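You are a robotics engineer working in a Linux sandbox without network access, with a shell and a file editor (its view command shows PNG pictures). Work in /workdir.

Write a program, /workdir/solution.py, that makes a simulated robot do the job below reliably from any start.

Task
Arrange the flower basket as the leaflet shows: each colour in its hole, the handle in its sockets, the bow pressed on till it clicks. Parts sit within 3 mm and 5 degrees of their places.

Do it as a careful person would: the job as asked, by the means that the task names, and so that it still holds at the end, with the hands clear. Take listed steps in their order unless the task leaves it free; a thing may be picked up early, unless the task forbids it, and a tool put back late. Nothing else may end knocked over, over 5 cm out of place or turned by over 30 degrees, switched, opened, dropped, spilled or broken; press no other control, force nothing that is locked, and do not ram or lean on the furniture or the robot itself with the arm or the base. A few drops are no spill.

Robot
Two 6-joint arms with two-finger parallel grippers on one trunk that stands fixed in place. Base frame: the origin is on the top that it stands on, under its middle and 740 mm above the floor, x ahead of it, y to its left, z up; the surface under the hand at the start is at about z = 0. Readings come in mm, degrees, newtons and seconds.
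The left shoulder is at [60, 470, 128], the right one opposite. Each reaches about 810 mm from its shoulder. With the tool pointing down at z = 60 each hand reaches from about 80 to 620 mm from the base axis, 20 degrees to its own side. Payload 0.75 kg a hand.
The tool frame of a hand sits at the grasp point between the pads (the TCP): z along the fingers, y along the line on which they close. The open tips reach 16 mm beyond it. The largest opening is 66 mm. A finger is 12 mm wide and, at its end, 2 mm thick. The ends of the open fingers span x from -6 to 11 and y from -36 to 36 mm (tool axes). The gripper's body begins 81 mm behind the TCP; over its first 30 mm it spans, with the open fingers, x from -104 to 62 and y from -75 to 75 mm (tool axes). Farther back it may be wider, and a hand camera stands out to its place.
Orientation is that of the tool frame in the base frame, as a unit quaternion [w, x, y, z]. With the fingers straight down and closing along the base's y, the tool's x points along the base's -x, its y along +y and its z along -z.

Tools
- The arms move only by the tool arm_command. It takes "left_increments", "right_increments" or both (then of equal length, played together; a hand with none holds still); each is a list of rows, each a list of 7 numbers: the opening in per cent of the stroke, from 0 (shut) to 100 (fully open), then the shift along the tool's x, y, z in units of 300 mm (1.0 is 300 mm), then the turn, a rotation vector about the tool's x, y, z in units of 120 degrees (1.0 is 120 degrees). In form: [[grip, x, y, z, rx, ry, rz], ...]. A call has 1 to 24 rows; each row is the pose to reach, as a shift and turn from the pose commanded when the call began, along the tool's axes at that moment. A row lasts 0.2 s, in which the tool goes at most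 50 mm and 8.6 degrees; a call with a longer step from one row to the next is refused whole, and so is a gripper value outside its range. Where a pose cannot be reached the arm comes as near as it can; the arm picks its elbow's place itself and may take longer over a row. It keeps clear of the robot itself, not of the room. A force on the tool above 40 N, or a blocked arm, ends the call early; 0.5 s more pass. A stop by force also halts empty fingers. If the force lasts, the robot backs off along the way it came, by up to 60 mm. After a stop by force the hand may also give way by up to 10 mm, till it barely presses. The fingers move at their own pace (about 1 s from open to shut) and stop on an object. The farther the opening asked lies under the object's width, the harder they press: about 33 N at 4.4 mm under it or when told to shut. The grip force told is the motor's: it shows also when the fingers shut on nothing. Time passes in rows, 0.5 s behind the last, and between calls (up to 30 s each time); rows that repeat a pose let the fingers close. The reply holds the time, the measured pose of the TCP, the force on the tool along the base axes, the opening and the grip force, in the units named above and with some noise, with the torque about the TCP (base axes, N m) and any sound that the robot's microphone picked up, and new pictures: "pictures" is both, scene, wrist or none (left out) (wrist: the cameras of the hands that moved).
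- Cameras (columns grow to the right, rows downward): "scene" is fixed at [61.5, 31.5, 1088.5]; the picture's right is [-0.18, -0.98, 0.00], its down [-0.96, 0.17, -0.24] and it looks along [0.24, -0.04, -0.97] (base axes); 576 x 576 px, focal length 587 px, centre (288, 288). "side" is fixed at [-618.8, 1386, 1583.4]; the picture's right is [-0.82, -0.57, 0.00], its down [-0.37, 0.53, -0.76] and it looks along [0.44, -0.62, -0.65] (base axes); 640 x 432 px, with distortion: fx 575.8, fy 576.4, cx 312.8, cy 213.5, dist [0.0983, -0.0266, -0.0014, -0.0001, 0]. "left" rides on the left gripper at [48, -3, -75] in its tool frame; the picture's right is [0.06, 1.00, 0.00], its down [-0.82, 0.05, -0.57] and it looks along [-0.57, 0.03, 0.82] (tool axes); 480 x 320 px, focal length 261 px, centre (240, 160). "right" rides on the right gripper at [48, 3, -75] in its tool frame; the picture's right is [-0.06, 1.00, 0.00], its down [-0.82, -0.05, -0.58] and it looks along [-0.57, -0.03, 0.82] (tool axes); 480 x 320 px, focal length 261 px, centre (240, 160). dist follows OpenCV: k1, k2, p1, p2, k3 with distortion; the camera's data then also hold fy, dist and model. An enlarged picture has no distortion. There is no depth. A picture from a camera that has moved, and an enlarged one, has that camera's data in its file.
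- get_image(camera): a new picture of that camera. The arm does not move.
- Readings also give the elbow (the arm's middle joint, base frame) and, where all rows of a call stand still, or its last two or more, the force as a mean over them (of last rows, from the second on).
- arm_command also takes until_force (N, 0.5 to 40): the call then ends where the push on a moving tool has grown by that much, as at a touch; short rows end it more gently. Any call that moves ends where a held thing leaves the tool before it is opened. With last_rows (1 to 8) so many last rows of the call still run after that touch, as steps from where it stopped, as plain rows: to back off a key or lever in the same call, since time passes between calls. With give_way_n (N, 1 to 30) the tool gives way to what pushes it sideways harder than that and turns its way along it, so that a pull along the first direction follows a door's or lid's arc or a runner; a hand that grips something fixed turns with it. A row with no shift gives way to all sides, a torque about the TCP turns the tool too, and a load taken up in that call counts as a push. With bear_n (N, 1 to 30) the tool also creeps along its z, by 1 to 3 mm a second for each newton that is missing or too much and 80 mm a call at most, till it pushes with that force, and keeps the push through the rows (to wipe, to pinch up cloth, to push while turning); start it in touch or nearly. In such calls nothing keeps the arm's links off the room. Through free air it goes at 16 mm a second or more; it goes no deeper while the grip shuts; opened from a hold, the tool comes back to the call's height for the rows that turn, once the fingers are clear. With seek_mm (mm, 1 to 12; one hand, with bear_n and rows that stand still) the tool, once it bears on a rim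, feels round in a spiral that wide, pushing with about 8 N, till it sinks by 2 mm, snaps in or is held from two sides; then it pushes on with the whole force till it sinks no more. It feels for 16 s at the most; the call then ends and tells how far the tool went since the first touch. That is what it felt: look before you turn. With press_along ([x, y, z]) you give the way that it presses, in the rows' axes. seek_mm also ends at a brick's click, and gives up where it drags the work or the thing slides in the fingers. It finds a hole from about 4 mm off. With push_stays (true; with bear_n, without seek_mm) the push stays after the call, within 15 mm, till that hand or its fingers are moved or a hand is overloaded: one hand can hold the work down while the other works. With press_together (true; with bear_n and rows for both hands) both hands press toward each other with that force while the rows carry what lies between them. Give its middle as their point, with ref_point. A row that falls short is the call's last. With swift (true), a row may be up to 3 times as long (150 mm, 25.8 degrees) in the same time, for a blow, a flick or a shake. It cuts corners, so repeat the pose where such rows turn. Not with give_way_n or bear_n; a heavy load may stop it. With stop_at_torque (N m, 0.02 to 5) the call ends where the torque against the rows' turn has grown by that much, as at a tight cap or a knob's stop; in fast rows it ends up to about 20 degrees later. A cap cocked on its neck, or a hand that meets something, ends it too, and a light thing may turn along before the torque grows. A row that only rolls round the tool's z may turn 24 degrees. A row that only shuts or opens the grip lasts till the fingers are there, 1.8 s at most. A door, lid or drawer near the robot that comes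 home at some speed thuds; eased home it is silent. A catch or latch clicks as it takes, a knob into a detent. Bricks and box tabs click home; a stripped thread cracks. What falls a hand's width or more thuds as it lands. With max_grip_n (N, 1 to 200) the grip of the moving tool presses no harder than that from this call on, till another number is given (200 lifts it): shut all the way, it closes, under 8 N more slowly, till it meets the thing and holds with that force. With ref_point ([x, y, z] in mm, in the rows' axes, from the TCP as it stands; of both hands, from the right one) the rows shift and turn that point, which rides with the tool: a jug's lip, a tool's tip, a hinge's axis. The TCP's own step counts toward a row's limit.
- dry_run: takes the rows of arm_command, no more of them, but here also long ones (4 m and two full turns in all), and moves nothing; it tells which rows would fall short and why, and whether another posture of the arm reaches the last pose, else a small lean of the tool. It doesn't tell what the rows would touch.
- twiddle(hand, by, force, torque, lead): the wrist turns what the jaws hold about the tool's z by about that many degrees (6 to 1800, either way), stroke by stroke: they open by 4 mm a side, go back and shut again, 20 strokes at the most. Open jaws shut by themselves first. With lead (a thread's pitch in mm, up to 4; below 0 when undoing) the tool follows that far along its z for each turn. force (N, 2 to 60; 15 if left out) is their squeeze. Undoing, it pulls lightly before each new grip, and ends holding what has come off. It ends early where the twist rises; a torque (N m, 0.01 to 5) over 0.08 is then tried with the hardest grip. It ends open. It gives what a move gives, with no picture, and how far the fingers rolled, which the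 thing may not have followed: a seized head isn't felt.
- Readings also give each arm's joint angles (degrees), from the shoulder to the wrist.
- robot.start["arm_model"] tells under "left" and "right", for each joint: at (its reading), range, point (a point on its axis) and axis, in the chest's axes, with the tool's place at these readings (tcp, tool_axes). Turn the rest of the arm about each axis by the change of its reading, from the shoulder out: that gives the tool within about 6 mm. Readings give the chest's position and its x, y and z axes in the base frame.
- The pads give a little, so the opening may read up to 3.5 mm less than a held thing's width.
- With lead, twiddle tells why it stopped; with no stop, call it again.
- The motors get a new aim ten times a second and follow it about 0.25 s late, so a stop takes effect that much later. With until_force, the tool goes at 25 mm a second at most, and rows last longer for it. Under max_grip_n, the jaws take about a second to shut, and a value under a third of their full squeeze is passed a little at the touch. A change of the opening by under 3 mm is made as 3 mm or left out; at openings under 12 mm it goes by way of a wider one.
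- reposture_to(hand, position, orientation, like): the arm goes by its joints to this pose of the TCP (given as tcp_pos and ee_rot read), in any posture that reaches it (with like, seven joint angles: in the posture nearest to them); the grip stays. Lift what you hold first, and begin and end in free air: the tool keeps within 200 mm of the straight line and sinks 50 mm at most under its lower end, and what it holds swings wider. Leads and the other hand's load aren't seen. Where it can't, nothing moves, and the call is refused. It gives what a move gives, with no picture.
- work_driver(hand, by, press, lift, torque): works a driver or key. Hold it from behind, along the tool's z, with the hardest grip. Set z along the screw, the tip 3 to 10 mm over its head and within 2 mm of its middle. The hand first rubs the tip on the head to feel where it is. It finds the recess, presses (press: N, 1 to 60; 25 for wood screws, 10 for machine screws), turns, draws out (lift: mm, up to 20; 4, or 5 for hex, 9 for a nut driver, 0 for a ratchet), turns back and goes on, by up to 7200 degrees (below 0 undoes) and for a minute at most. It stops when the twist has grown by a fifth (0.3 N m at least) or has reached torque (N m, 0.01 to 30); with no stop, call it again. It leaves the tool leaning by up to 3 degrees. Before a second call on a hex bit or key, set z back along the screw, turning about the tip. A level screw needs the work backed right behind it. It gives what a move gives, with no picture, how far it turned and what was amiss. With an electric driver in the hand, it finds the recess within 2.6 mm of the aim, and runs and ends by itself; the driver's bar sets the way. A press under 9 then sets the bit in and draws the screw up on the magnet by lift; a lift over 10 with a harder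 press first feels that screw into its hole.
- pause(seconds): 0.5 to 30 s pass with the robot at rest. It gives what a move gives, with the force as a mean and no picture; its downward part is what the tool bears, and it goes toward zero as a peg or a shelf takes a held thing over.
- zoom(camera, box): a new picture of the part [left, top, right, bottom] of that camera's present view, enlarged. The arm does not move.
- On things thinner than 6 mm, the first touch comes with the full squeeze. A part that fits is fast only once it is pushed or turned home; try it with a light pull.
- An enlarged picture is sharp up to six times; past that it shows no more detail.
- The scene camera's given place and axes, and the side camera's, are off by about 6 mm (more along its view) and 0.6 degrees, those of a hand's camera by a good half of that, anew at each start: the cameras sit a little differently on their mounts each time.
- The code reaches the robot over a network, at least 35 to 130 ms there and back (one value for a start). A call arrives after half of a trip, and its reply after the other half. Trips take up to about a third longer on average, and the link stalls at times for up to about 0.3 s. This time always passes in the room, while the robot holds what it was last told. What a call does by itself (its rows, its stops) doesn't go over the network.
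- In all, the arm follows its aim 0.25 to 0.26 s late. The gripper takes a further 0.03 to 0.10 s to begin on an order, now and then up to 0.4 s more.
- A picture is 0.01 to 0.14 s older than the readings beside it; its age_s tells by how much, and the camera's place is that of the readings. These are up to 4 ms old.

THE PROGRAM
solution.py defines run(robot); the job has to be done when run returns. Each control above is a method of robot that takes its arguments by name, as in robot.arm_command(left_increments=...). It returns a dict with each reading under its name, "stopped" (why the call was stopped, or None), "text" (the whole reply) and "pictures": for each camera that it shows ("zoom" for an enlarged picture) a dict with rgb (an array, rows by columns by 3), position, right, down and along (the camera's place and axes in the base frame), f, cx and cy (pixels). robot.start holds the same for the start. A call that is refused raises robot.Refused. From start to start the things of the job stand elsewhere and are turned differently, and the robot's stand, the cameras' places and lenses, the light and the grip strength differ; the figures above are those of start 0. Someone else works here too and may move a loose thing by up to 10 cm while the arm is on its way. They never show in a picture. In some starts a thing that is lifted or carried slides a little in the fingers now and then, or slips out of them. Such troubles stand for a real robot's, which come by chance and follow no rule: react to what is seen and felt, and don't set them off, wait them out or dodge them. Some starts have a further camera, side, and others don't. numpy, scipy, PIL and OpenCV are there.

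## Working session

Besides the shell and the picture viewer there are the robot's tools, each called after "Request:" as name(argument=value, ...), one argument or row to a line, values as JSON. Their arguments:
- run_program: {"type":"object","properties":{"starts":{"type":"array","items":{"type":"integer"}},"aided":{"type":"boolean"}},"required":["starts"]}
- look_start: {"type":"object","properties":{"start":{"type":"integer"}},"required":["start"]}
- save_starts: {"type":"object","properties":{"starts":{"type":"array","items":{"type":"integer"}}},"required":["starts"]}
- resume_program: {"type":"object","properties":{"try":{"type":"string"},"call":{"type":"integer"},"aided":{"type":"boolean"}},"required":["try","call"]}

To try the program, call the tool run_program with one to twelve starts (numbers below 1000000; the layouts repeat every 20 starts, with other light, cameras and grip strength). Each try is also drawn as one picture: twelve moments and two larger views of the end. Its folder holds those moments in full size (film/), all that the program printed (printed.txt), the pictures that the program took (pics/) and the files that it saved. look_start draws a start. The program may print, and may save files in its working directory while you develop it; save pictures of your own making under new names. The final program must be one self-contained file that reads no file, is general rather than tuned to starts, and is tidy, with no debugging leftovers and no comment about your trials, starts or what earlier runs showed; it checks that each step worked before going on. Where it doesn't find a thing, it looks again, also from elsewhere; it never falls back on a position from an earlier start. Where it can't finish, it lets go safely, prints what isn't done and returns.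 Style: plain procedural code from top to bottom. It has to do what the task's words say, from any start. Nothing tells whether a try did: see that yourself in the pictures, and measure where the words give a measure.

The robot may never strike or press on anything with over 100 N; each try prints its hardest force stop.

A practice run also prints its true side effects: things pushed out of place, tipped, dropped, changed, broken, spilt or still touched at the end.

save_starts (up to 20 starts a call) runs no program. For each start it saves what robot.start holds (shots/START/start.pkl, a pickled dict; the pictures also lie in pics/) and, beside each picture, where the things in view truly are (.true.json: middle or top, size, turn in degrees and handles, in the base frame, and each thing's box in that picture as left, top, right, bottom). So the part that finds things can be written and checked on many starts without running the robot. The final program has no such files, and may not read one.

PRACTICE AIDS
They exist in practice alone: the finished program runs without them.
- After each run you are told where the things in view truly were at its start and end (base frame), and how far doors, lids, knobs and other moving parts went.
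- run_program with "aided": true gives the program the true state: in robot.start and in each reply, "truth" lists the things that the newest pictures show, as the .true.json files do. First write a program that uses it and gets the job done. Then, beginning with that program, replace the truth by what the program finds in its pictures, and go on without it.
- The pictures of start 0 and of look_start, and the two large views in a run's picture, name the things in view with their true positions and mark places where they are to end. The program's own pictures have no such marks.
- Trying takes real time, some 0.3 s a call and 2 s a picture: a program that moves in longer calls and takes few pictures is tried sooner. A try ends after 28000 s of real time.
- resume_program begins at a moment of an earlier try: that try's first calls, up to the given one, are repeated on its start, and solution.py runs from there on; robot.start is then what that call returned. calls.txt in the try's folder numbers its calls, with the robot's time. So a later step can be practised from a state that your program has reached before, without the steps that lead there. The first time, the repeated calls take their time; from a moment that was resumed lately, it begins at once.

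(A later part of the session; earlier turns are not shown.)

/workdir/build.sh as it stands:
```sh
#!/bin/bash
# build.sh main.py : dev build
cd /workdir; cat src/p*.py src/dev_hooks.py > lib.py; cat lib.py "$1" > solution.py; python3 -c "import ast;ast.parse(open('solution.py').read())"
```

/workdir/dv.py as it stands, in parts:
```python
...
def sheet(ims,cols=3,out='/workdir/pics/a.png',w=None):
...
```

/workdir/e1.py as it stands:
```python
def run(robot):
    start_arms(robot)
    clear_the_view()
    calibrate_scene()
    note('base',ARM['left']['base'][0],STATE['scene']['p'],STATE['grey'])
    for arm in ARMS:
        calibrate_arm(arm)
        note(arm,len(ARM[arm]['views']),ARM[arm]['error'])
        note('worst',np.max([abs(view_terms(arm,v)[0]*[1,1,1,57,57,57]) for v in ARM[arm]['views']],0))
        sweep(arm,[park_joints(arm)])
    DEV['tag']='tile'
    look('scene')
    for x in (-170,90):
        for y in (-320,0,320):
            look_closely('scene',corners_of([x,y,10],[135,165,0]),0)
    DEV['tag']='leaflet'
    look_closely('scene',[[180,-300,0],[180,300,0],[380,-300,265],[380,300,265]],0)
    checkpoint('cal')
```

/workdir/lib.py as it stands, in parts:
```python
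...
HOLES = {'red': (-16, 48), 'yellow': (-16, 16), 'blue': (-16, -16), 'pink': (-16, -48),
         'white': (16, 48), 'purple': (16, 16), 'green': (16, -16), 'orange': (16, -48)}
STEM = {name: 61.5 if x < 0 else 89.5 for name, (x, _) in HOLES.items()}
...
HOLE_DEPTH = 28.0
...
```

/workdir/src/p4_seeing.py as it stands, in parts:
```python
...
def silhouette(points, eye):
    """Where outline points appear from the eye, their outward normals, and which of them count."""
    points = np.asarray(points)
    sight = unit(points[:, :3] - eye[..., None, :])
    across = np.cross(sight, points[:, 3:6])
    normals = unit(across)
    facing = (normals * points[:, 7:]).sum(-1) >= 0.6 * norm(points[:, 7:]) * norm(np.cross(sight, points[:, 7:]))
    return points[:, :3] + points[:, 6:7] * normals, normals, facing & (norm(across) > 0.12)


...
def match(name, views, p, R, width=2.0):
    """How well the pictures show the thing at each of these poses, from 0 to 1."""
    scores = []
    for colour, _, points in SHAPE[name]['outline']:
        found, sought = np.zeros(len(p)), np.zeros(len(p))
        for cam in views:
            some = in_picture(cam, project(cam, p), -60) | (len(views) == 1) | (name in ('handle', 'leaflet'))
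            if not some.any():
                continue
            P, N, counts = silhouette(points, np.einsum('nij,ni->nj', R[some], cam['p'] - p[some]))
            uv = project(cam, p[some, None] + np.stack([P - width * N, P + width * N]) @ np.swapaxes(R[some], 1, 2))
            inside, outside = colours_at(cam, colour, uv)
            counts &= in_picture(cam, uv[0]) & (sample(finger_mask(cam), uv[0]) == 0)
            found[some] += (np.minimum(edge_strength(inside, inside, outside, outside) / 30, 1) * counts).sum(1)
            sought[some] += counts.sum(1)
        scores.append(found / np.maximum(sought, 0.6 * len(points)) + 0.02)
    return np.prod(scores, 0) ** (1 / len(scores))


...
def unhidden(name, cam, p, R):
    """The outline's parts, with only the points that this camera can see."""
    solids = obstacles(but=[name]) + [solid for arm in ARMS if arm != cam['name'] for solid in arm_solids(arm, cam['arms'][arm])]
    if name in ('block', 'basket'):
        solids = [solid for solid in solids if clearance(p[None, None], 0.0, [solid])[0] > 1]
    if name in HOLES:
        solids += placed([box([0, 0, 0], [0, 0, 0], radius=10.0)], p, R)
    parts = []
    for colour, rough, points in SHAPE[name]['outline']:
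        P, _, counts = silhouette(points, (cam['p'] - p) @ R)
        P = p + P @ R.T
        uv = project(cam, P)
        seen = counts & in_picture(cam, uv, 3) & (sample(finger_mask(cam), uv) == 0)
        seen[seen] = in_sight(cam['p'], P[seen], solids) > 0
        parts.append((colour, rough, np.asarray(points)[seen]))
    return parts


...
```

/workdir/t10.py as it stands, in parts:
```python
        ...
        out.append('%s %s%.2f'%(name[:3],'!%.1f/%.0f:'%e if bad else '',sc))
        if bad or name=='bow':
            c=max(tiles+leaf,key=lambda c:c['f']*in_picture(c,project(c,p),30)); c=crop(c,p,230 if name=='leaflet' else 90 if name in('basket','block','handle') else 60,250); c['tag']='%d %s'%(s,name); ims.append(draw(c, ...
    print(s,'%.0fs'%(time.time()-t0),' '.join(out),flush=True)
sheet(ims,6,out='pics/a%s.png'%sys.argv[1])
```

```bash
cd /workdir && python3 - <<'E'
s=open('src/p4_seeing.py').read()
s=s.replace("across = np.cross(sight, points[:, 3:6])","across = np.cross(points[:, 3:6], sight)")
s=s.replace("""            found[some] +=""","""            if name in HOLES:
                counts &= (R[some, 2, 2:] < 0.95) | (P[..., 2] > HOLE_DEPTH - STEM[name])
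            found[some] +=""")
s=s.replace("found / np.maximum(sought, 0.6 * len(points)) + 0.02","found / (sought + 0.3 * len(points)) + 0.02")
open('src/p4_seeing.py','w').write(s)
E
./build.sh e1.py; sed -i "s/if bad or name=='bow':/if bad:/; s/,250); c/,200); c/; s/sheet(ims,6/sheet(ims[:24],8/" t10.py; cat > both.sh <<'E'
export OMP_NUM_THREADS=1 OPENBLAS_NUM_THREADS=1
python3 $1 0 1 2 3 4 5 6 7 8 9 > o1.txt 2>&1 & python3 $1 10 11 12 13 14 15 16 17 18 19 > o2.txt 2>&1; wait; cat o1.txt o2.txt; python3 -c "
from dv import *
sheet([np.array(Image.open(f'pics/a{k}.png')) for k in (0,10)],1)"
E
bash both.sh t10.py
```

```text
0 24s lea 0.75 bas 0.91 blo 0.95 han 0.59 bow 0.87 red 0.87 yel !3.1/9:0.61 blu !3.6/4:0.72 pin 0.82 whi 0.42 pur 0.37 gre !0.9/12:0.57 ora 0.36
1 17s lea 0.76 bas 0.82 blo 0.97 han 0.46 bow 0.72 red !46.5/149:0.59 yel 0.63 blu 0.51 pin 0.61 whi 0.44 pur !83.5/112:0.24 gre !1.1/16:0.65 ora !209.6/103:0.18
2 26s lea !3.9/1:0.72 bas 0.84 blo 0.96 han 0.60 bow 0.92 red 0.83 yel !2.3/7:0.68 blu 0.72 pin 0.91 whi 0.41 pur !80.8/87:0.22 gre !0.7/6:0.57 ora !462.5/90:0.27
3 25s lea 0.75 bas 0.87 blo 0.96 han 0.53 bow 0.82 red 0.49 yel !5.1/13:0.89 blu 0.85 pin 0.93 whi 0.40 purple NONE gre !1.2/14:0.58 ora !206.8/79:0.21
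4 33s lea 0.76 bas 0.80 blo 0.95 han 0.56 bow 0.86 red 0.96 yel 0.82 blu 0.82 pin 0.72 whi !1.4/6:0.45 pur 0.45 gre !2.7/16:0.60 ora 0.55
5 15s lea !4.6/0:0.66 bas 0.82 blo 0.88 han 0.64 bow 0.85 red !3.7/65:0.75 yel !1.6/12:0.85 blu !3.5/11:0.76 pin !2.3/31:0.85 whi !108.1/4:0.41 pur 0.52 gre 0.78 ora !216.8/119:0.65
6 29s lea 0.69 bas 0.89 blo 0.96 han 0.55 bow 0.73 red 0.89 yel !4.1/3:0.61 blu 0.77 pin 0.79 whi 0.49 pur 0.48 gre !0.4/16:0.63 ora 0.54
7 30s lea 0.66 bas 0.83 blo 0.94 han 0.60 bow 0.80 red 0.93 yel !1.1/11:0.75 blu 0.77 pin !48.8/171:0.73 whi !92.0/88:0.30 pur 0.34 gre !0.7/8:0.57 ora !160.8/91:0.30
8 27s lea 0.71 bas 0.81 blo 0.95 han 0.58 bow 0.77 red 0.56 yel 0.65 blu 0.53 pin 0.60 whi !179.0/96:0.33 pur 0.45 gre 0.59 ora 0.55
9 36s lea 0.69 bas 0.77 blo 0.95 han 0.60 bow 0.86 red 0.58 yel 0.50 blu 0.83 pin 0.94 whi !161.8/89:0.26 pur 0.50 gre 0.64 ora 0.41
10 28s lea 0.76 bas 0.89 blo 0.97 han 0.60 bow 0.78 red 0.95 yel !2.1/6:0.59 blu 0.65 pin 0.98 whi 0.47 pur 0.47 gre !0.9/13:0.63 ora 0.56
11 26s lea 0.66 bas 0.91 blo 0.96 han 0.57 bow 0.78 red !1.3/22:0.78 yel 0.73 blu 0.82 pin 0.75 whi 0.58 pur 0.40 gre 0.65 ora !79.9/81:0.17
12 31s lea 0.66 bas 0.85 blo 0.96 han 0.58 bow 0.83 red 0.95 yel 0.89 blu !3.8/5:0.88 pin 0.62 whi !474.5/84:0.28 pur 0.49 gre !1.9/13:0.58 ora 0.53
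13 33s lea 0.76 bas 0.78 blo 0.91 han 0.57 bow 0.80 red 0.93 yel 0.72 blu 0.87 pin 0.80 whi !202.6/109:0.36 pur 0.41 gre !165.3/104:0.49 ora 0.49
14 28s lea 0.67 bas 0.83 blo 0.94 han 0.58 bow 0.85 red 0.83 yel 0.85 blu !3.6/10:0.65 pin !46.8/142:0.87 whi 0.55 pur 0.56 gre 0.57 ora !270.8/84:0.32
15 29s lea 0.71 bas 0.87 blo 0.96 han 0.59 bow 0.70 red 0.98 yel !17.7/41:0.46 blu !2.7/7:0.91 pin !30.4/73:0.79 whi !178.3/95:0.29 pur 0.55 gre 0.66 ora !164.9/122:0.22
16 25s lea 0.75 bas 0.86 blo 0.95 han 0.57 bow 0.84 red 0.96 yel !4.2/5:0.83 blu 0.64 pin 0.76 whi 0.46 pur 0.40 gre !0.6/7:0.60 ora 0.45
17 22s lea 0.67 bas 0.86 blo 0.98 han 0.63 bow 0.75 red 0.97 yel 0.60 blu !2.0/72:0.70 pin 0.88 whi !149.2/80:0.30 pur 0.40 gre !1.6/8:0.61 ora 0.53
18 30s lea !4.0/0:0.70 bas 0.89 blo 0.95 han 0.60 bow 0.90 red 0.65 yel 0.91 blu 0.74 pin 0.84 whi 0.43 pur !82.2/82:0.15 gre !2.9/14:0.54 ora !275.7/79:0.21
19 27s lea 0.75 bas 0.93 blo 0.98 han 0.60 bow 0.80 red !3.6/9:0.77 yel 0.78 blu 0.92 pin 0.93 whi 0.48 pur 0.48 gre 0.65 ora 0.51
```

View /workdir/pics/a.png

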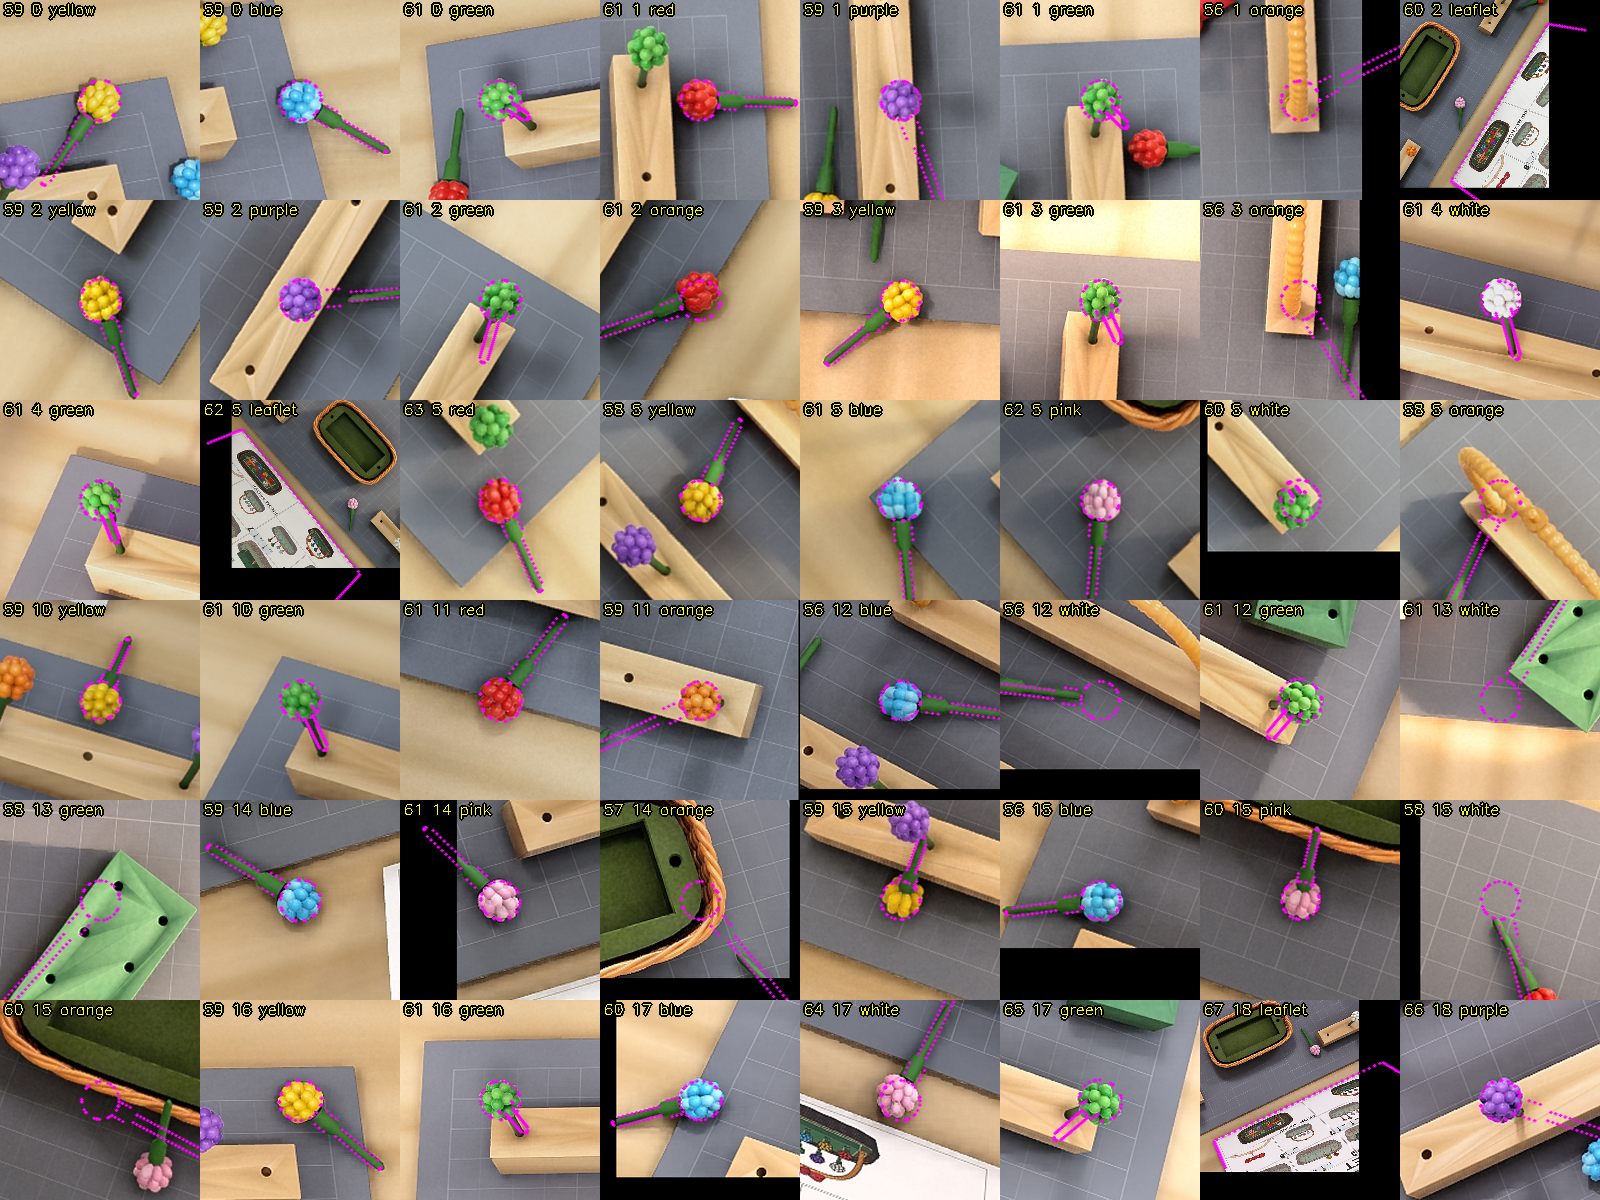

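```bash
cd /workdir && ls -la . src && cat build.sh && cat src/p0_base.py src/p1_motion.py
```

```text
.:
total 1312
drwxr-xr-x  7 agent agent   4096 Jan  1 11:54 .
drwxr-xr-x 22 root  root    4096 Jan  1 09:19 ..
-rw-r--r--  1 agent agent  26731 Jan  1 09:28 all.txt
-rw-r--r--  1 agent agent    273 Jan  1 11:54 both.sh
-rwxr-xr-x  1 agent agent    190 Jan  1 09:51 build.sh
-rw-r--r--  1 agent agent 674151 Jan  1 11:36 colours.pkl
-rw-r--r--  1 agent agent    980 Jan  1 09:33 dev.py
-rw-r--r--  1 agent agent   4721 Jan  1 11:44 dv.py
-rw-r--r--  1 agent agent    699 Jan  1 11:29 e1.py
-rw-r--r--  1 agent agent   1323 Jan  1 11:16 e2.py
-rw-r--r--  1 agent agent   1652 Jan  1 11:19 e3.py
-rw-r--r--  1 agent agent   1359 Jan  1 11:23 e4.py
-rw-r--r--  1 agent agent   2247 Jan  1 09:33 explib.py
-rw-r--r--  1 agent agent   2242 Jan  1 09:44 kin.py
-rw-r--r--  1 agent agent  53882 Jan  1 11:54 lib.py
-rw-r--r--  1 agent agent    612 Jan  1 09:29 mont.py
-rw-r--r--  1 agent agent   1513 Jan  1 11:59 o1.txt
-rw-r--r--  1 agent agent   1473 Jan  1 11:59 o2.txt
-rw-r--r--  1 agent agent 384966 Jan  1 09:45 obs.pkl
drwxr-xr-x  2 agent agent   4096 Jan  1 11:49 pics
drwxr-xr-x 32 agent agent   4096 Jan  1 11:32 runs
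drwxr-xr-x 22 agent agent   4096 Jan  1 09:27 shots
-rw-r--r--  1 agent agent  54581 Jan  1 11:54 solution.py
drwxr-xr-x  2 agent agent   4096 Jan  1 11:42 src
drwxr-xr-x  3 agent agent   4096 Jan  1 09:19 start0
-rw-r--r--  1 agent agent    629 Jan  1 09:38 t1.py
-rw-r--r--  1 agent agent   1356 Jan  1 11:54 t10.py
-rw-r--r--  1 agent agent   1161 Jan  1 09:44 t2.py
-rw-r--r--  1 agent agent   2582 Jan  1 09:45 t3.py
-rw-r--r--  1 agent agent   1072 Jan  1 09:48 t4.py
-rw-r--r--  1 agent agent    448 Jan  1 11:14 t5.py
-rw-r--r--  1 agent agent   1019 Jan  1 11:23 t6.py
-rw-r--r--  1 agent agent    670 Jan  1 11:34 t7.py
-rw-r--r--  1 agent agent   2405 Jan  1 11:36 t8.py
-rw-r--r--  1 agent agent   1159 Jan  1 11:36 t9.py
-rw-r--r--  1 agent agent   5392 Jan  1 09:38 vis.py

src:
total 72
drwxr-xr-x 2 agent agent  4096 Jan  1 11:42 .
drwxr-xr-x 7 agent agent  4096 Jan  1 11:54 ..
-rw-r--r-- 1 agent agent  1622 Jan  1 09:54 dev_hooks.py
-rw-r--r-- 1 agent agent  6061 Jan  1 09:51 p0_base.py
-rw-r--r-- 1 agent agent  6514 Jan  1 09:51 p1_motion.py
-rw-r--r-- 1 agent agent 11081 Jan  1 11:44 p2_shapes.py
-rw-r--r-- 1 agent agent 17229 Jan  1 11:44 p3_camera.py
-rw-r--r-- 1 agent agent 11375 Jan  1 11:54 p4_seeing.py
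#!/bin/bash
# build.sh main.py : dev build
cd /workdir; cat src/p*.py src/dev_hooks.py > lib.py; cat lib.py "$1" > solution.py; python3 -c "import ast;ast.parse(open('solution.py').read())"
"""Arranges the flower basket as its leaflet shows.

All places are in the board frame: millimetres from the middle of the parts board, at table height.
The grid printed on the board calibrates the scene camera and both arms.
"""
import itertools

import cv2
import numpy as np
from scipy.optimize import least_squares
from scipy.spatial.transform import Rotation

ARMS = ('left', 'right')
SIDE = {'left': 1, 'right': -1}
OTHER = {'left': 'right', 'right': 'left'}
X, Y, Z = np.eye(3)
BOARD_Z = 6.0
BOARD_HALF = (150.0, 400.0)

STATE = {}
ARM = {}
THING = {}


class Trouble(Exception):
    """A step did not work."""


# ---------------------------------------------------------------- geometry

def unit(v):
    v = np.asarray(v, float)
    return v / np.maximum(np.linalg.norm(v, axis=-1, keepdims=True), 1e-9)


def norm(v):
    return np.linalg.norm(v, axis=-1)


def turn(v):
    """Rotation matrix of a rotation vector in degrees."""
    return Rotation.from_rotvec(np.radians(v)).as_matrix()


def turn_of(R):
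    return np.degrees(Rotation.from_matrix(R).as_rotvec())


def about(axis, deg):
    """Rotation matrices about the x (0), y (1) or z (2) axis."""
    c, s = np.cos(np.radians(deg)), np.sin(np.radians(deg))
    R = np.zeros(np.shape(deg) + (3, 3))
    i, j = (axis + 1) % 3, (axis + 2) % 3
    R[..., axis, axis] = 1
    R[..., i, i] = R[..., j, j] = c
    R[..., j, i], R[..., i, j] = s, -s
    return R


def angle(a, b):
    return np.degrees(np.arccos(np.clip((unit(a) * unit(b)).sum(-1), -1, 1)))


def swing(a, b):
    """The shortest rotation that takes direction a to direction b."""
    return turn(unit(np.cross(a, b)) * angle(a, b))


def tool_axes(z, y):
    """Tool orientation with the fingers along z, closing as nearly along y as can be."""
    z = unit(z)
    x = unit(np.cross(y, z))
    return np.stack([x, np.cross(z, x), z], -1)


def pointing(heading, lean):
    """Tool pointing down, with its hand camera looking along heading, leant that way by lean."""
    return about(2, heading) @ about(1, 180.0 - np.asarray(lean))


def from_quat(q):
    return Rotation.from_quat([q[1], q[2], q[3], q[0]]).as_matrix()


def to_quat(R):
    return np.roll(Rotation.from_matrix(R).as_quat(), 1).tolist()


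# ---------------------------------------------------------------- arm kinematics

UPPER, FORE, HAND = 305.85, 300.0, 199.75
BEND = 11.227
Q_LOW = np.array([-150.0, -85, 27, -150, 14, -168])
Q_HIGH = np.array([150.0, 62, 165, 150, 119, 168])
# Errors of an arm: joint zeros, camera place and turn, base place and turn, sag under weight.
ERROR_SIZE = np.array([1, 1, 1, 3, 3, 3, 3.5, 3.5, 3.5, .4, .4, .4, 20, 20, 3, .3, .3, 1.5, .08, .15, .4])


def chain(q):
    """Tool pose, joint points and joint axes, from the shoulder, for joint angles q."""
    q = np.asarray(q, float)
    A = about(2, q[..., 0])
    elbow = (A @ about(1, q[..., 1] + BEND))[..., 2] * UPPER
    B = A @ about(1, q[..., 1] + q[..., 2] - 90)
    wrist = elbow + B[..., 0] * FORE
    C = B @ about(0, q[..., 3])
    R = C @ about(1, q[..., 4]) @ about(0, q[..., 5]) @ about(1, 90.0)
    points = np.stack([0 * elbow, 0 * elbow, elbow, wrist, wrist, wrist], -2)
    axes = np.stack([A[..., 2], A[..., 1], A[..., 1], B[..., 0], C[..., 1], R[..., 2]], -2)
    return wrist + R[..., 2] * HAND, R, points, axes


def solve_chain(p, R):
    w = p - R[..., 2] * HAND
    d = norm(w)
    at_shoulder = np.arccos(np.clip((UPPER ** 2 + d ** 2 - FORE ** 2) / (2 * UPPER * d), -1, 1))
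    at_elbow = np.arccos(np.clip((UPPER ** 2 + FORE ** 2 - d ** 2) / (2 * UPPER * FORE), -1, 1))
    q0 = np.degrees(np.arctan2(w[..., 1], w[..., 0]))
    q1 = np.degrees(np.arctan2(norm(w[..., :2]), w[..., 2]) - at_shoulder) - BEND
    q2 = 180 - np.degrees(at_elbow) + BEND
    M = np.swapaxes(about(2, q0) @ about(1, q1 + q2 - 90), -1, -2) @ R @ about(1, -90.0)
    wrist = [np.arctan2(M[..., 1, 0], -M[..., 2, 0]), np.arccos(np.clip(M[..., 0, 0], -1, 1)),
             np.arctan2(M[..., 0, 1], M[..., 0, 2])]
    return np.stack([q0, q1, q2, *np.degrees(wrist)], -1)


def within_limits(q):
    return np.all((q > Q_LOW) & (q < Q_HIGH), -1)


def weight_torque(q):
    _, R, P, A = chain(q)
    masses = [(P[..., 2, :] / 2, 0.8, 2), ((P[..., 2, :] + P[..., 3, :]) / 2, 0.7, 3),
              (P[..., 3, :] + 90 * R[..., 2] - 10 * R[..., 0], 0.7, 6)]
    torque = np.zeros(np.shape(q))
    for centre, mass, joints in masses:
        torque[..., :joints] += (np.cross(centre[..., None, :] - P, -mass * Z) * A).sum(-1)[..., :joints]
    return torque / 100


def joint_error(arm, q):
    e = ARM[arm]['error']
    return e[:6] + weight_torque(q) * [0, e[18], e[19], e[20], e[20], 0]


def true_chain(arm, q):
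    """As chain, in the board frame and with the arm's calibrated errors."""
    e = ARM[arm]['error']
    p, R, P, A = chain(q + joint_error(arm, q))
    B = turn(e[15:18]) @ ARM[arm]['base'][1]
    base = ARM[arm]['base'][0] + e[12:15]
    return p @ B.T + base, B @ R, P @ B.T + base, A @ B.T


def joints_for(arm, p, R):
    """The joint readings at which the tool truly has this pose."""
    e = ARM[arm]['error']
    B = turn(e[15:18]) @ ARM[arm]['base'][1]
    q = solve_chain((p - ARM[arm]['base'][0] - e[12:15]) @ B, B.T @ R)
    return q - joint_error(arm, q - e[:6])


def pose(arm):
    return true_chain(arm, ARM[arm]['q'])[:2]


def read_joints(arm, reply):
    """Joint angles that agree best with all the readings."""
    s = SIDE[arm]
    told = np.array(reply[arm + '_joint angles'])[[0, 1, 3, 4, 5, 6]] * [-s, 1, 1, -s, 1, -s]
    p, R, P, A = chain(told)
    shoulder = ARM[arm]['shoulder']
    to_tool = np.radians(np.cross(A, p - P)).T
    to_elbow = np.radians(np.cross(A, P[2] - P)).T * [1, 1, 0, 0, 0, 0]
    M = np.vstack([to_tool / 0.1, A.T / 0.06, to_elbow / 0.15, np.eye(6) / 0.05])
    b = np.r_[(reply[arm + '_tcp_pos'] - shoulder - p) / 0.1, turn_of(from_quat(reply[arm + '_ee_rot']) @ R.T) / 0.06,
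              (reply[arm + '_elbow'] - shoulder - P[2]) / 0.15, np.zeros(6)]
    return told + np.linalg.lstsq(M, b, rcond=None)[0]


# ---------------------------------------------------------------- moving

STROKE = 66.0
SAG = np.array([0, 0.165, 0.2, 0.6, 0.2, 0])
FRICTION = np.array([0.3, 0.42, 0.5, 0.22, 0.15, 0.3])
FRICTION_BY_LOAD = np.array([0, 0.05, 0, 0, 0, 0])


def call(name, **arguments):
    reply = getattr(STATE['robot'], name)(**arguments)
    take_readings(reply)
    return reply


def take_readings(reply):
    for arm in ARMS:
        if reply.get(arm + '_tcp_pos') is not None:
            ARM[arm].update(q=read_joints(arm, reply), width=reply[arm + '_grip_width'],
                            force=np.array(reply[arm + '_force']))


def start_arms(robot):
    STATE['robot'] = robot
    start = robot.start
    for arm in ARMS:
        shoulder = np.array(start['arm_model'][arm]['point'][1]) + [0, 0, round(start['chest position'][2])]
        R = from_quat(start[arm + '_ee_rot'])
        cam = camera(start['pictures'][arm])
        ARM[arm] = {'shoulder': shoulder, 'base': (shoulder, np.eye(3)), 'error': np.zeros(len(ERROR_SIZE)),
                    'mount': (R.T @ (cam['p'] - start[arm + '_tcp_pos']), R.T @ cam['R']), 'lens': (cam['f'], cam['c']),
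                    'views': [], 'slack': np.zeros((2, 6)), 'opening': STROKE, 'load': None, 'aim': None}
    take_readings(start)


def lead(arm, q, way):
    """How far the soft joints' command must lie beyond q for them to arrive there, moving that way."""
    torque = weight_torque(q)
    slack = ARM[arm]['slack']
    learnt = slack[0] * (1 - way) / 2 + slack[1] * (1 + way) / 2
    return -SAG * torque + way * (FRICTION + FRICTION_BY_LOAD * abs(torque)) + learnt


def reset_aim(arm, q=None):
    """Gives the arm an absolute command, so that its commanded pose is known."""
    q = ARM[arm]['q'] if q is None else q
    aim = q + lead(arm, q, 0)
    p, R = chain(aim)[:2]
    call('reposture_to', hand=arm, position=(p + ARM[arm]['shoulder']).tolist(), orientation=to_quat(R))
    ARM[arm]['aim'] = aim


def send(arm, aims, **options):
    """Plays commanded joint angles as rows. Returns the last reply."""
    state = ARM[arm]
    for first in range(0, len(aims), 24):
        part = np.array(aims[first:first + 24])
        p0, R0 = chain(state['aim'])[:2]
        p, R = chain(part)[:2]
        grip = np.full((len(part), 1), 100 * state['opening'] / STROKE)
        rows = np.hstack([grip, (p - p0) @ R0 / 300, turn_of(R0.T @ R) / 120])
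        reply = call('arm_command', **{arm + '_increments': rows.tolist()}, **options)
        state['aim'] = part[-1]
        state['sound'] = state.get('sound', '') + sounds_in(reply)
        if reply['stopped']:
            state['aim'] = state['q'] + lead(arm, state['q'], 0)
            state['aim_lost'] = True
            break
    return reply


def sounds_in(reply):
    return ' '.join(line for line in reply['text'].lower().splitlines() if 'sound' in line or 'heard' in line)


def follow(arm, path, learn=True, **options):
    """Follows joint readings, one a row, making up for sag and friction. True if nothing stopped it."""
    state = ARM[arm]
    path = np.vstack([state['q'], path])
    index = np.arange(1, len(path))
    span = path[np.minimum(index + 1, len(path) - 1)] - path[np.maximum(index - 2, 0)]
    way = np.tanh(span / 0.04)
    aims = [state['aim']]
    for aim in path[1:] + lead(arm, path[1:], way):
        (p0, p1), (R0, R1) = chain([aims[-1], aim])[:2]
        steps = int(max(norm(p1 - p0) / 46, norm(turn_of(R0.T @ R1)) / 8.2)) + 1
        aims += list(np.linspace(aims[-1], aim, steps + 1)[1:])
    reply = send(arm, aims[1:], **options)
    if learn and not reply['stopped']:
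        miss = np.clip(path[-1] - state['q'], -0.4, 0.4) * 0.35 * (abs(way[-1]) > 0.7)
        state['slack'] = np.clip(state['slack'] + miss * [way[-1] < 0, way[-1] > 0], -0.6, 0.6)
    return not reply['stopped']


def eased(count):
    """Fractions of a way in count full steps, with shorter ones at its end."""
    steps = np.ones(int(np.ceil(count)) or 1)
    if count > 1.5:
        steps = np.r_[0.6, steps[1:], 0.45, 0.2]
    return np.cumsum(steps) / steps.sum()


def line(arm, p, R=None, step=15.0, **options):
    """Moves the tool along a straight line, by step millimetres a row."""
    p0, R0 = pose(arm)
    spin = turn_of(R0.T @ R) if R is not None else np.zeros(3)
    t = eased(max(norm(p - p0) / step, norm(spin) / 5))[:, None]
    path = joints_for(arm, p0 + t * (p - p0), R0 @ turn(t * spin))
    if np.any(path < Q_LOW - 6) or np.any(path > Q_HIGH + 6):
        raise Trouble('a straight move lies out of reach')
    return follow(arm, path, **options)


def settle(arm, p, R, within=1.0, point=np.zeros(3), weights=np.ones(3), tries=6):
    """Nudges the tool till a point that rides with it is that near its place. Returns the miss."""
    for attempt in range(tries + 1):
        p1, R1 = pose(arm)
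        miss = p + R @ point - p1 - R1 @ point
        spin = turn_of(R @ R1.T)
        if attempt == tries or (norm(miss * weights) < within and norm(spin) < 1.2):
            return norm(miss * weights)
        _, _, P, A = true_chain(arm, ARM[arm]['q'])
        M = np.vstack([np.radians(np.cross(A, p1 + R1 @ point - P)).T * weights[:, None], A.T * 0.7])
        b = np.r_[miss * weights, spin * 0.7]
        best = (np.inf, None)
        for count in range(1, 7):
            for used in map(list, itertools.combinations(range(6), count)):
                step = np.zeros(6)
                step[used] = np.linalg.solve(M[:, used].T @ M[:, used] + 0.3 * np.eye(count), M[:, used].T @ b)
                cost = norm(M @ step - b) ** 2 + 0.3 * step @ step + 0.15 * count
                best = min(best, (cost, step), key=lambda c: c[0])
        if not follow(arm, [ARM[arm]['q'] + best[1]]):
            return np.inf


def set_opening(arm, width, rows=1, **options):
    ARM[arm]['opening'] = float(np.clip(width, 0, STROKE))
    return send(arm, [ARM[arm]['aim']] * rows, **options)


def sweep(arm, waypoints):
    """Moves by the joints through the waypoints."""
    corners = np.vstack([ARM[arm]['q'], waypoints])
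    dense = np.vstack([np.linspace(a, b, 40) for a, b in zip(corners, corners[1:])])
    p, R = chain(dense)[:2]
    cost = np.maximum(norm(np.diff(p, axis=0)) / 36, norm(turn_of(np.swapaxes(R[:-1], 1, 2) @ R[1:])) / 7)
    cost = np.r_[0, np.cumsum(np.maximum(cost, abs(np.diff(dense, axis=0)).max(1) / 9) + 1e-9)]
    t = eased(cost[-1]) * cost[-1]
    return follow(arm, np.column_stack([np.interp(t, cost, column) for column in dense.T]))
```

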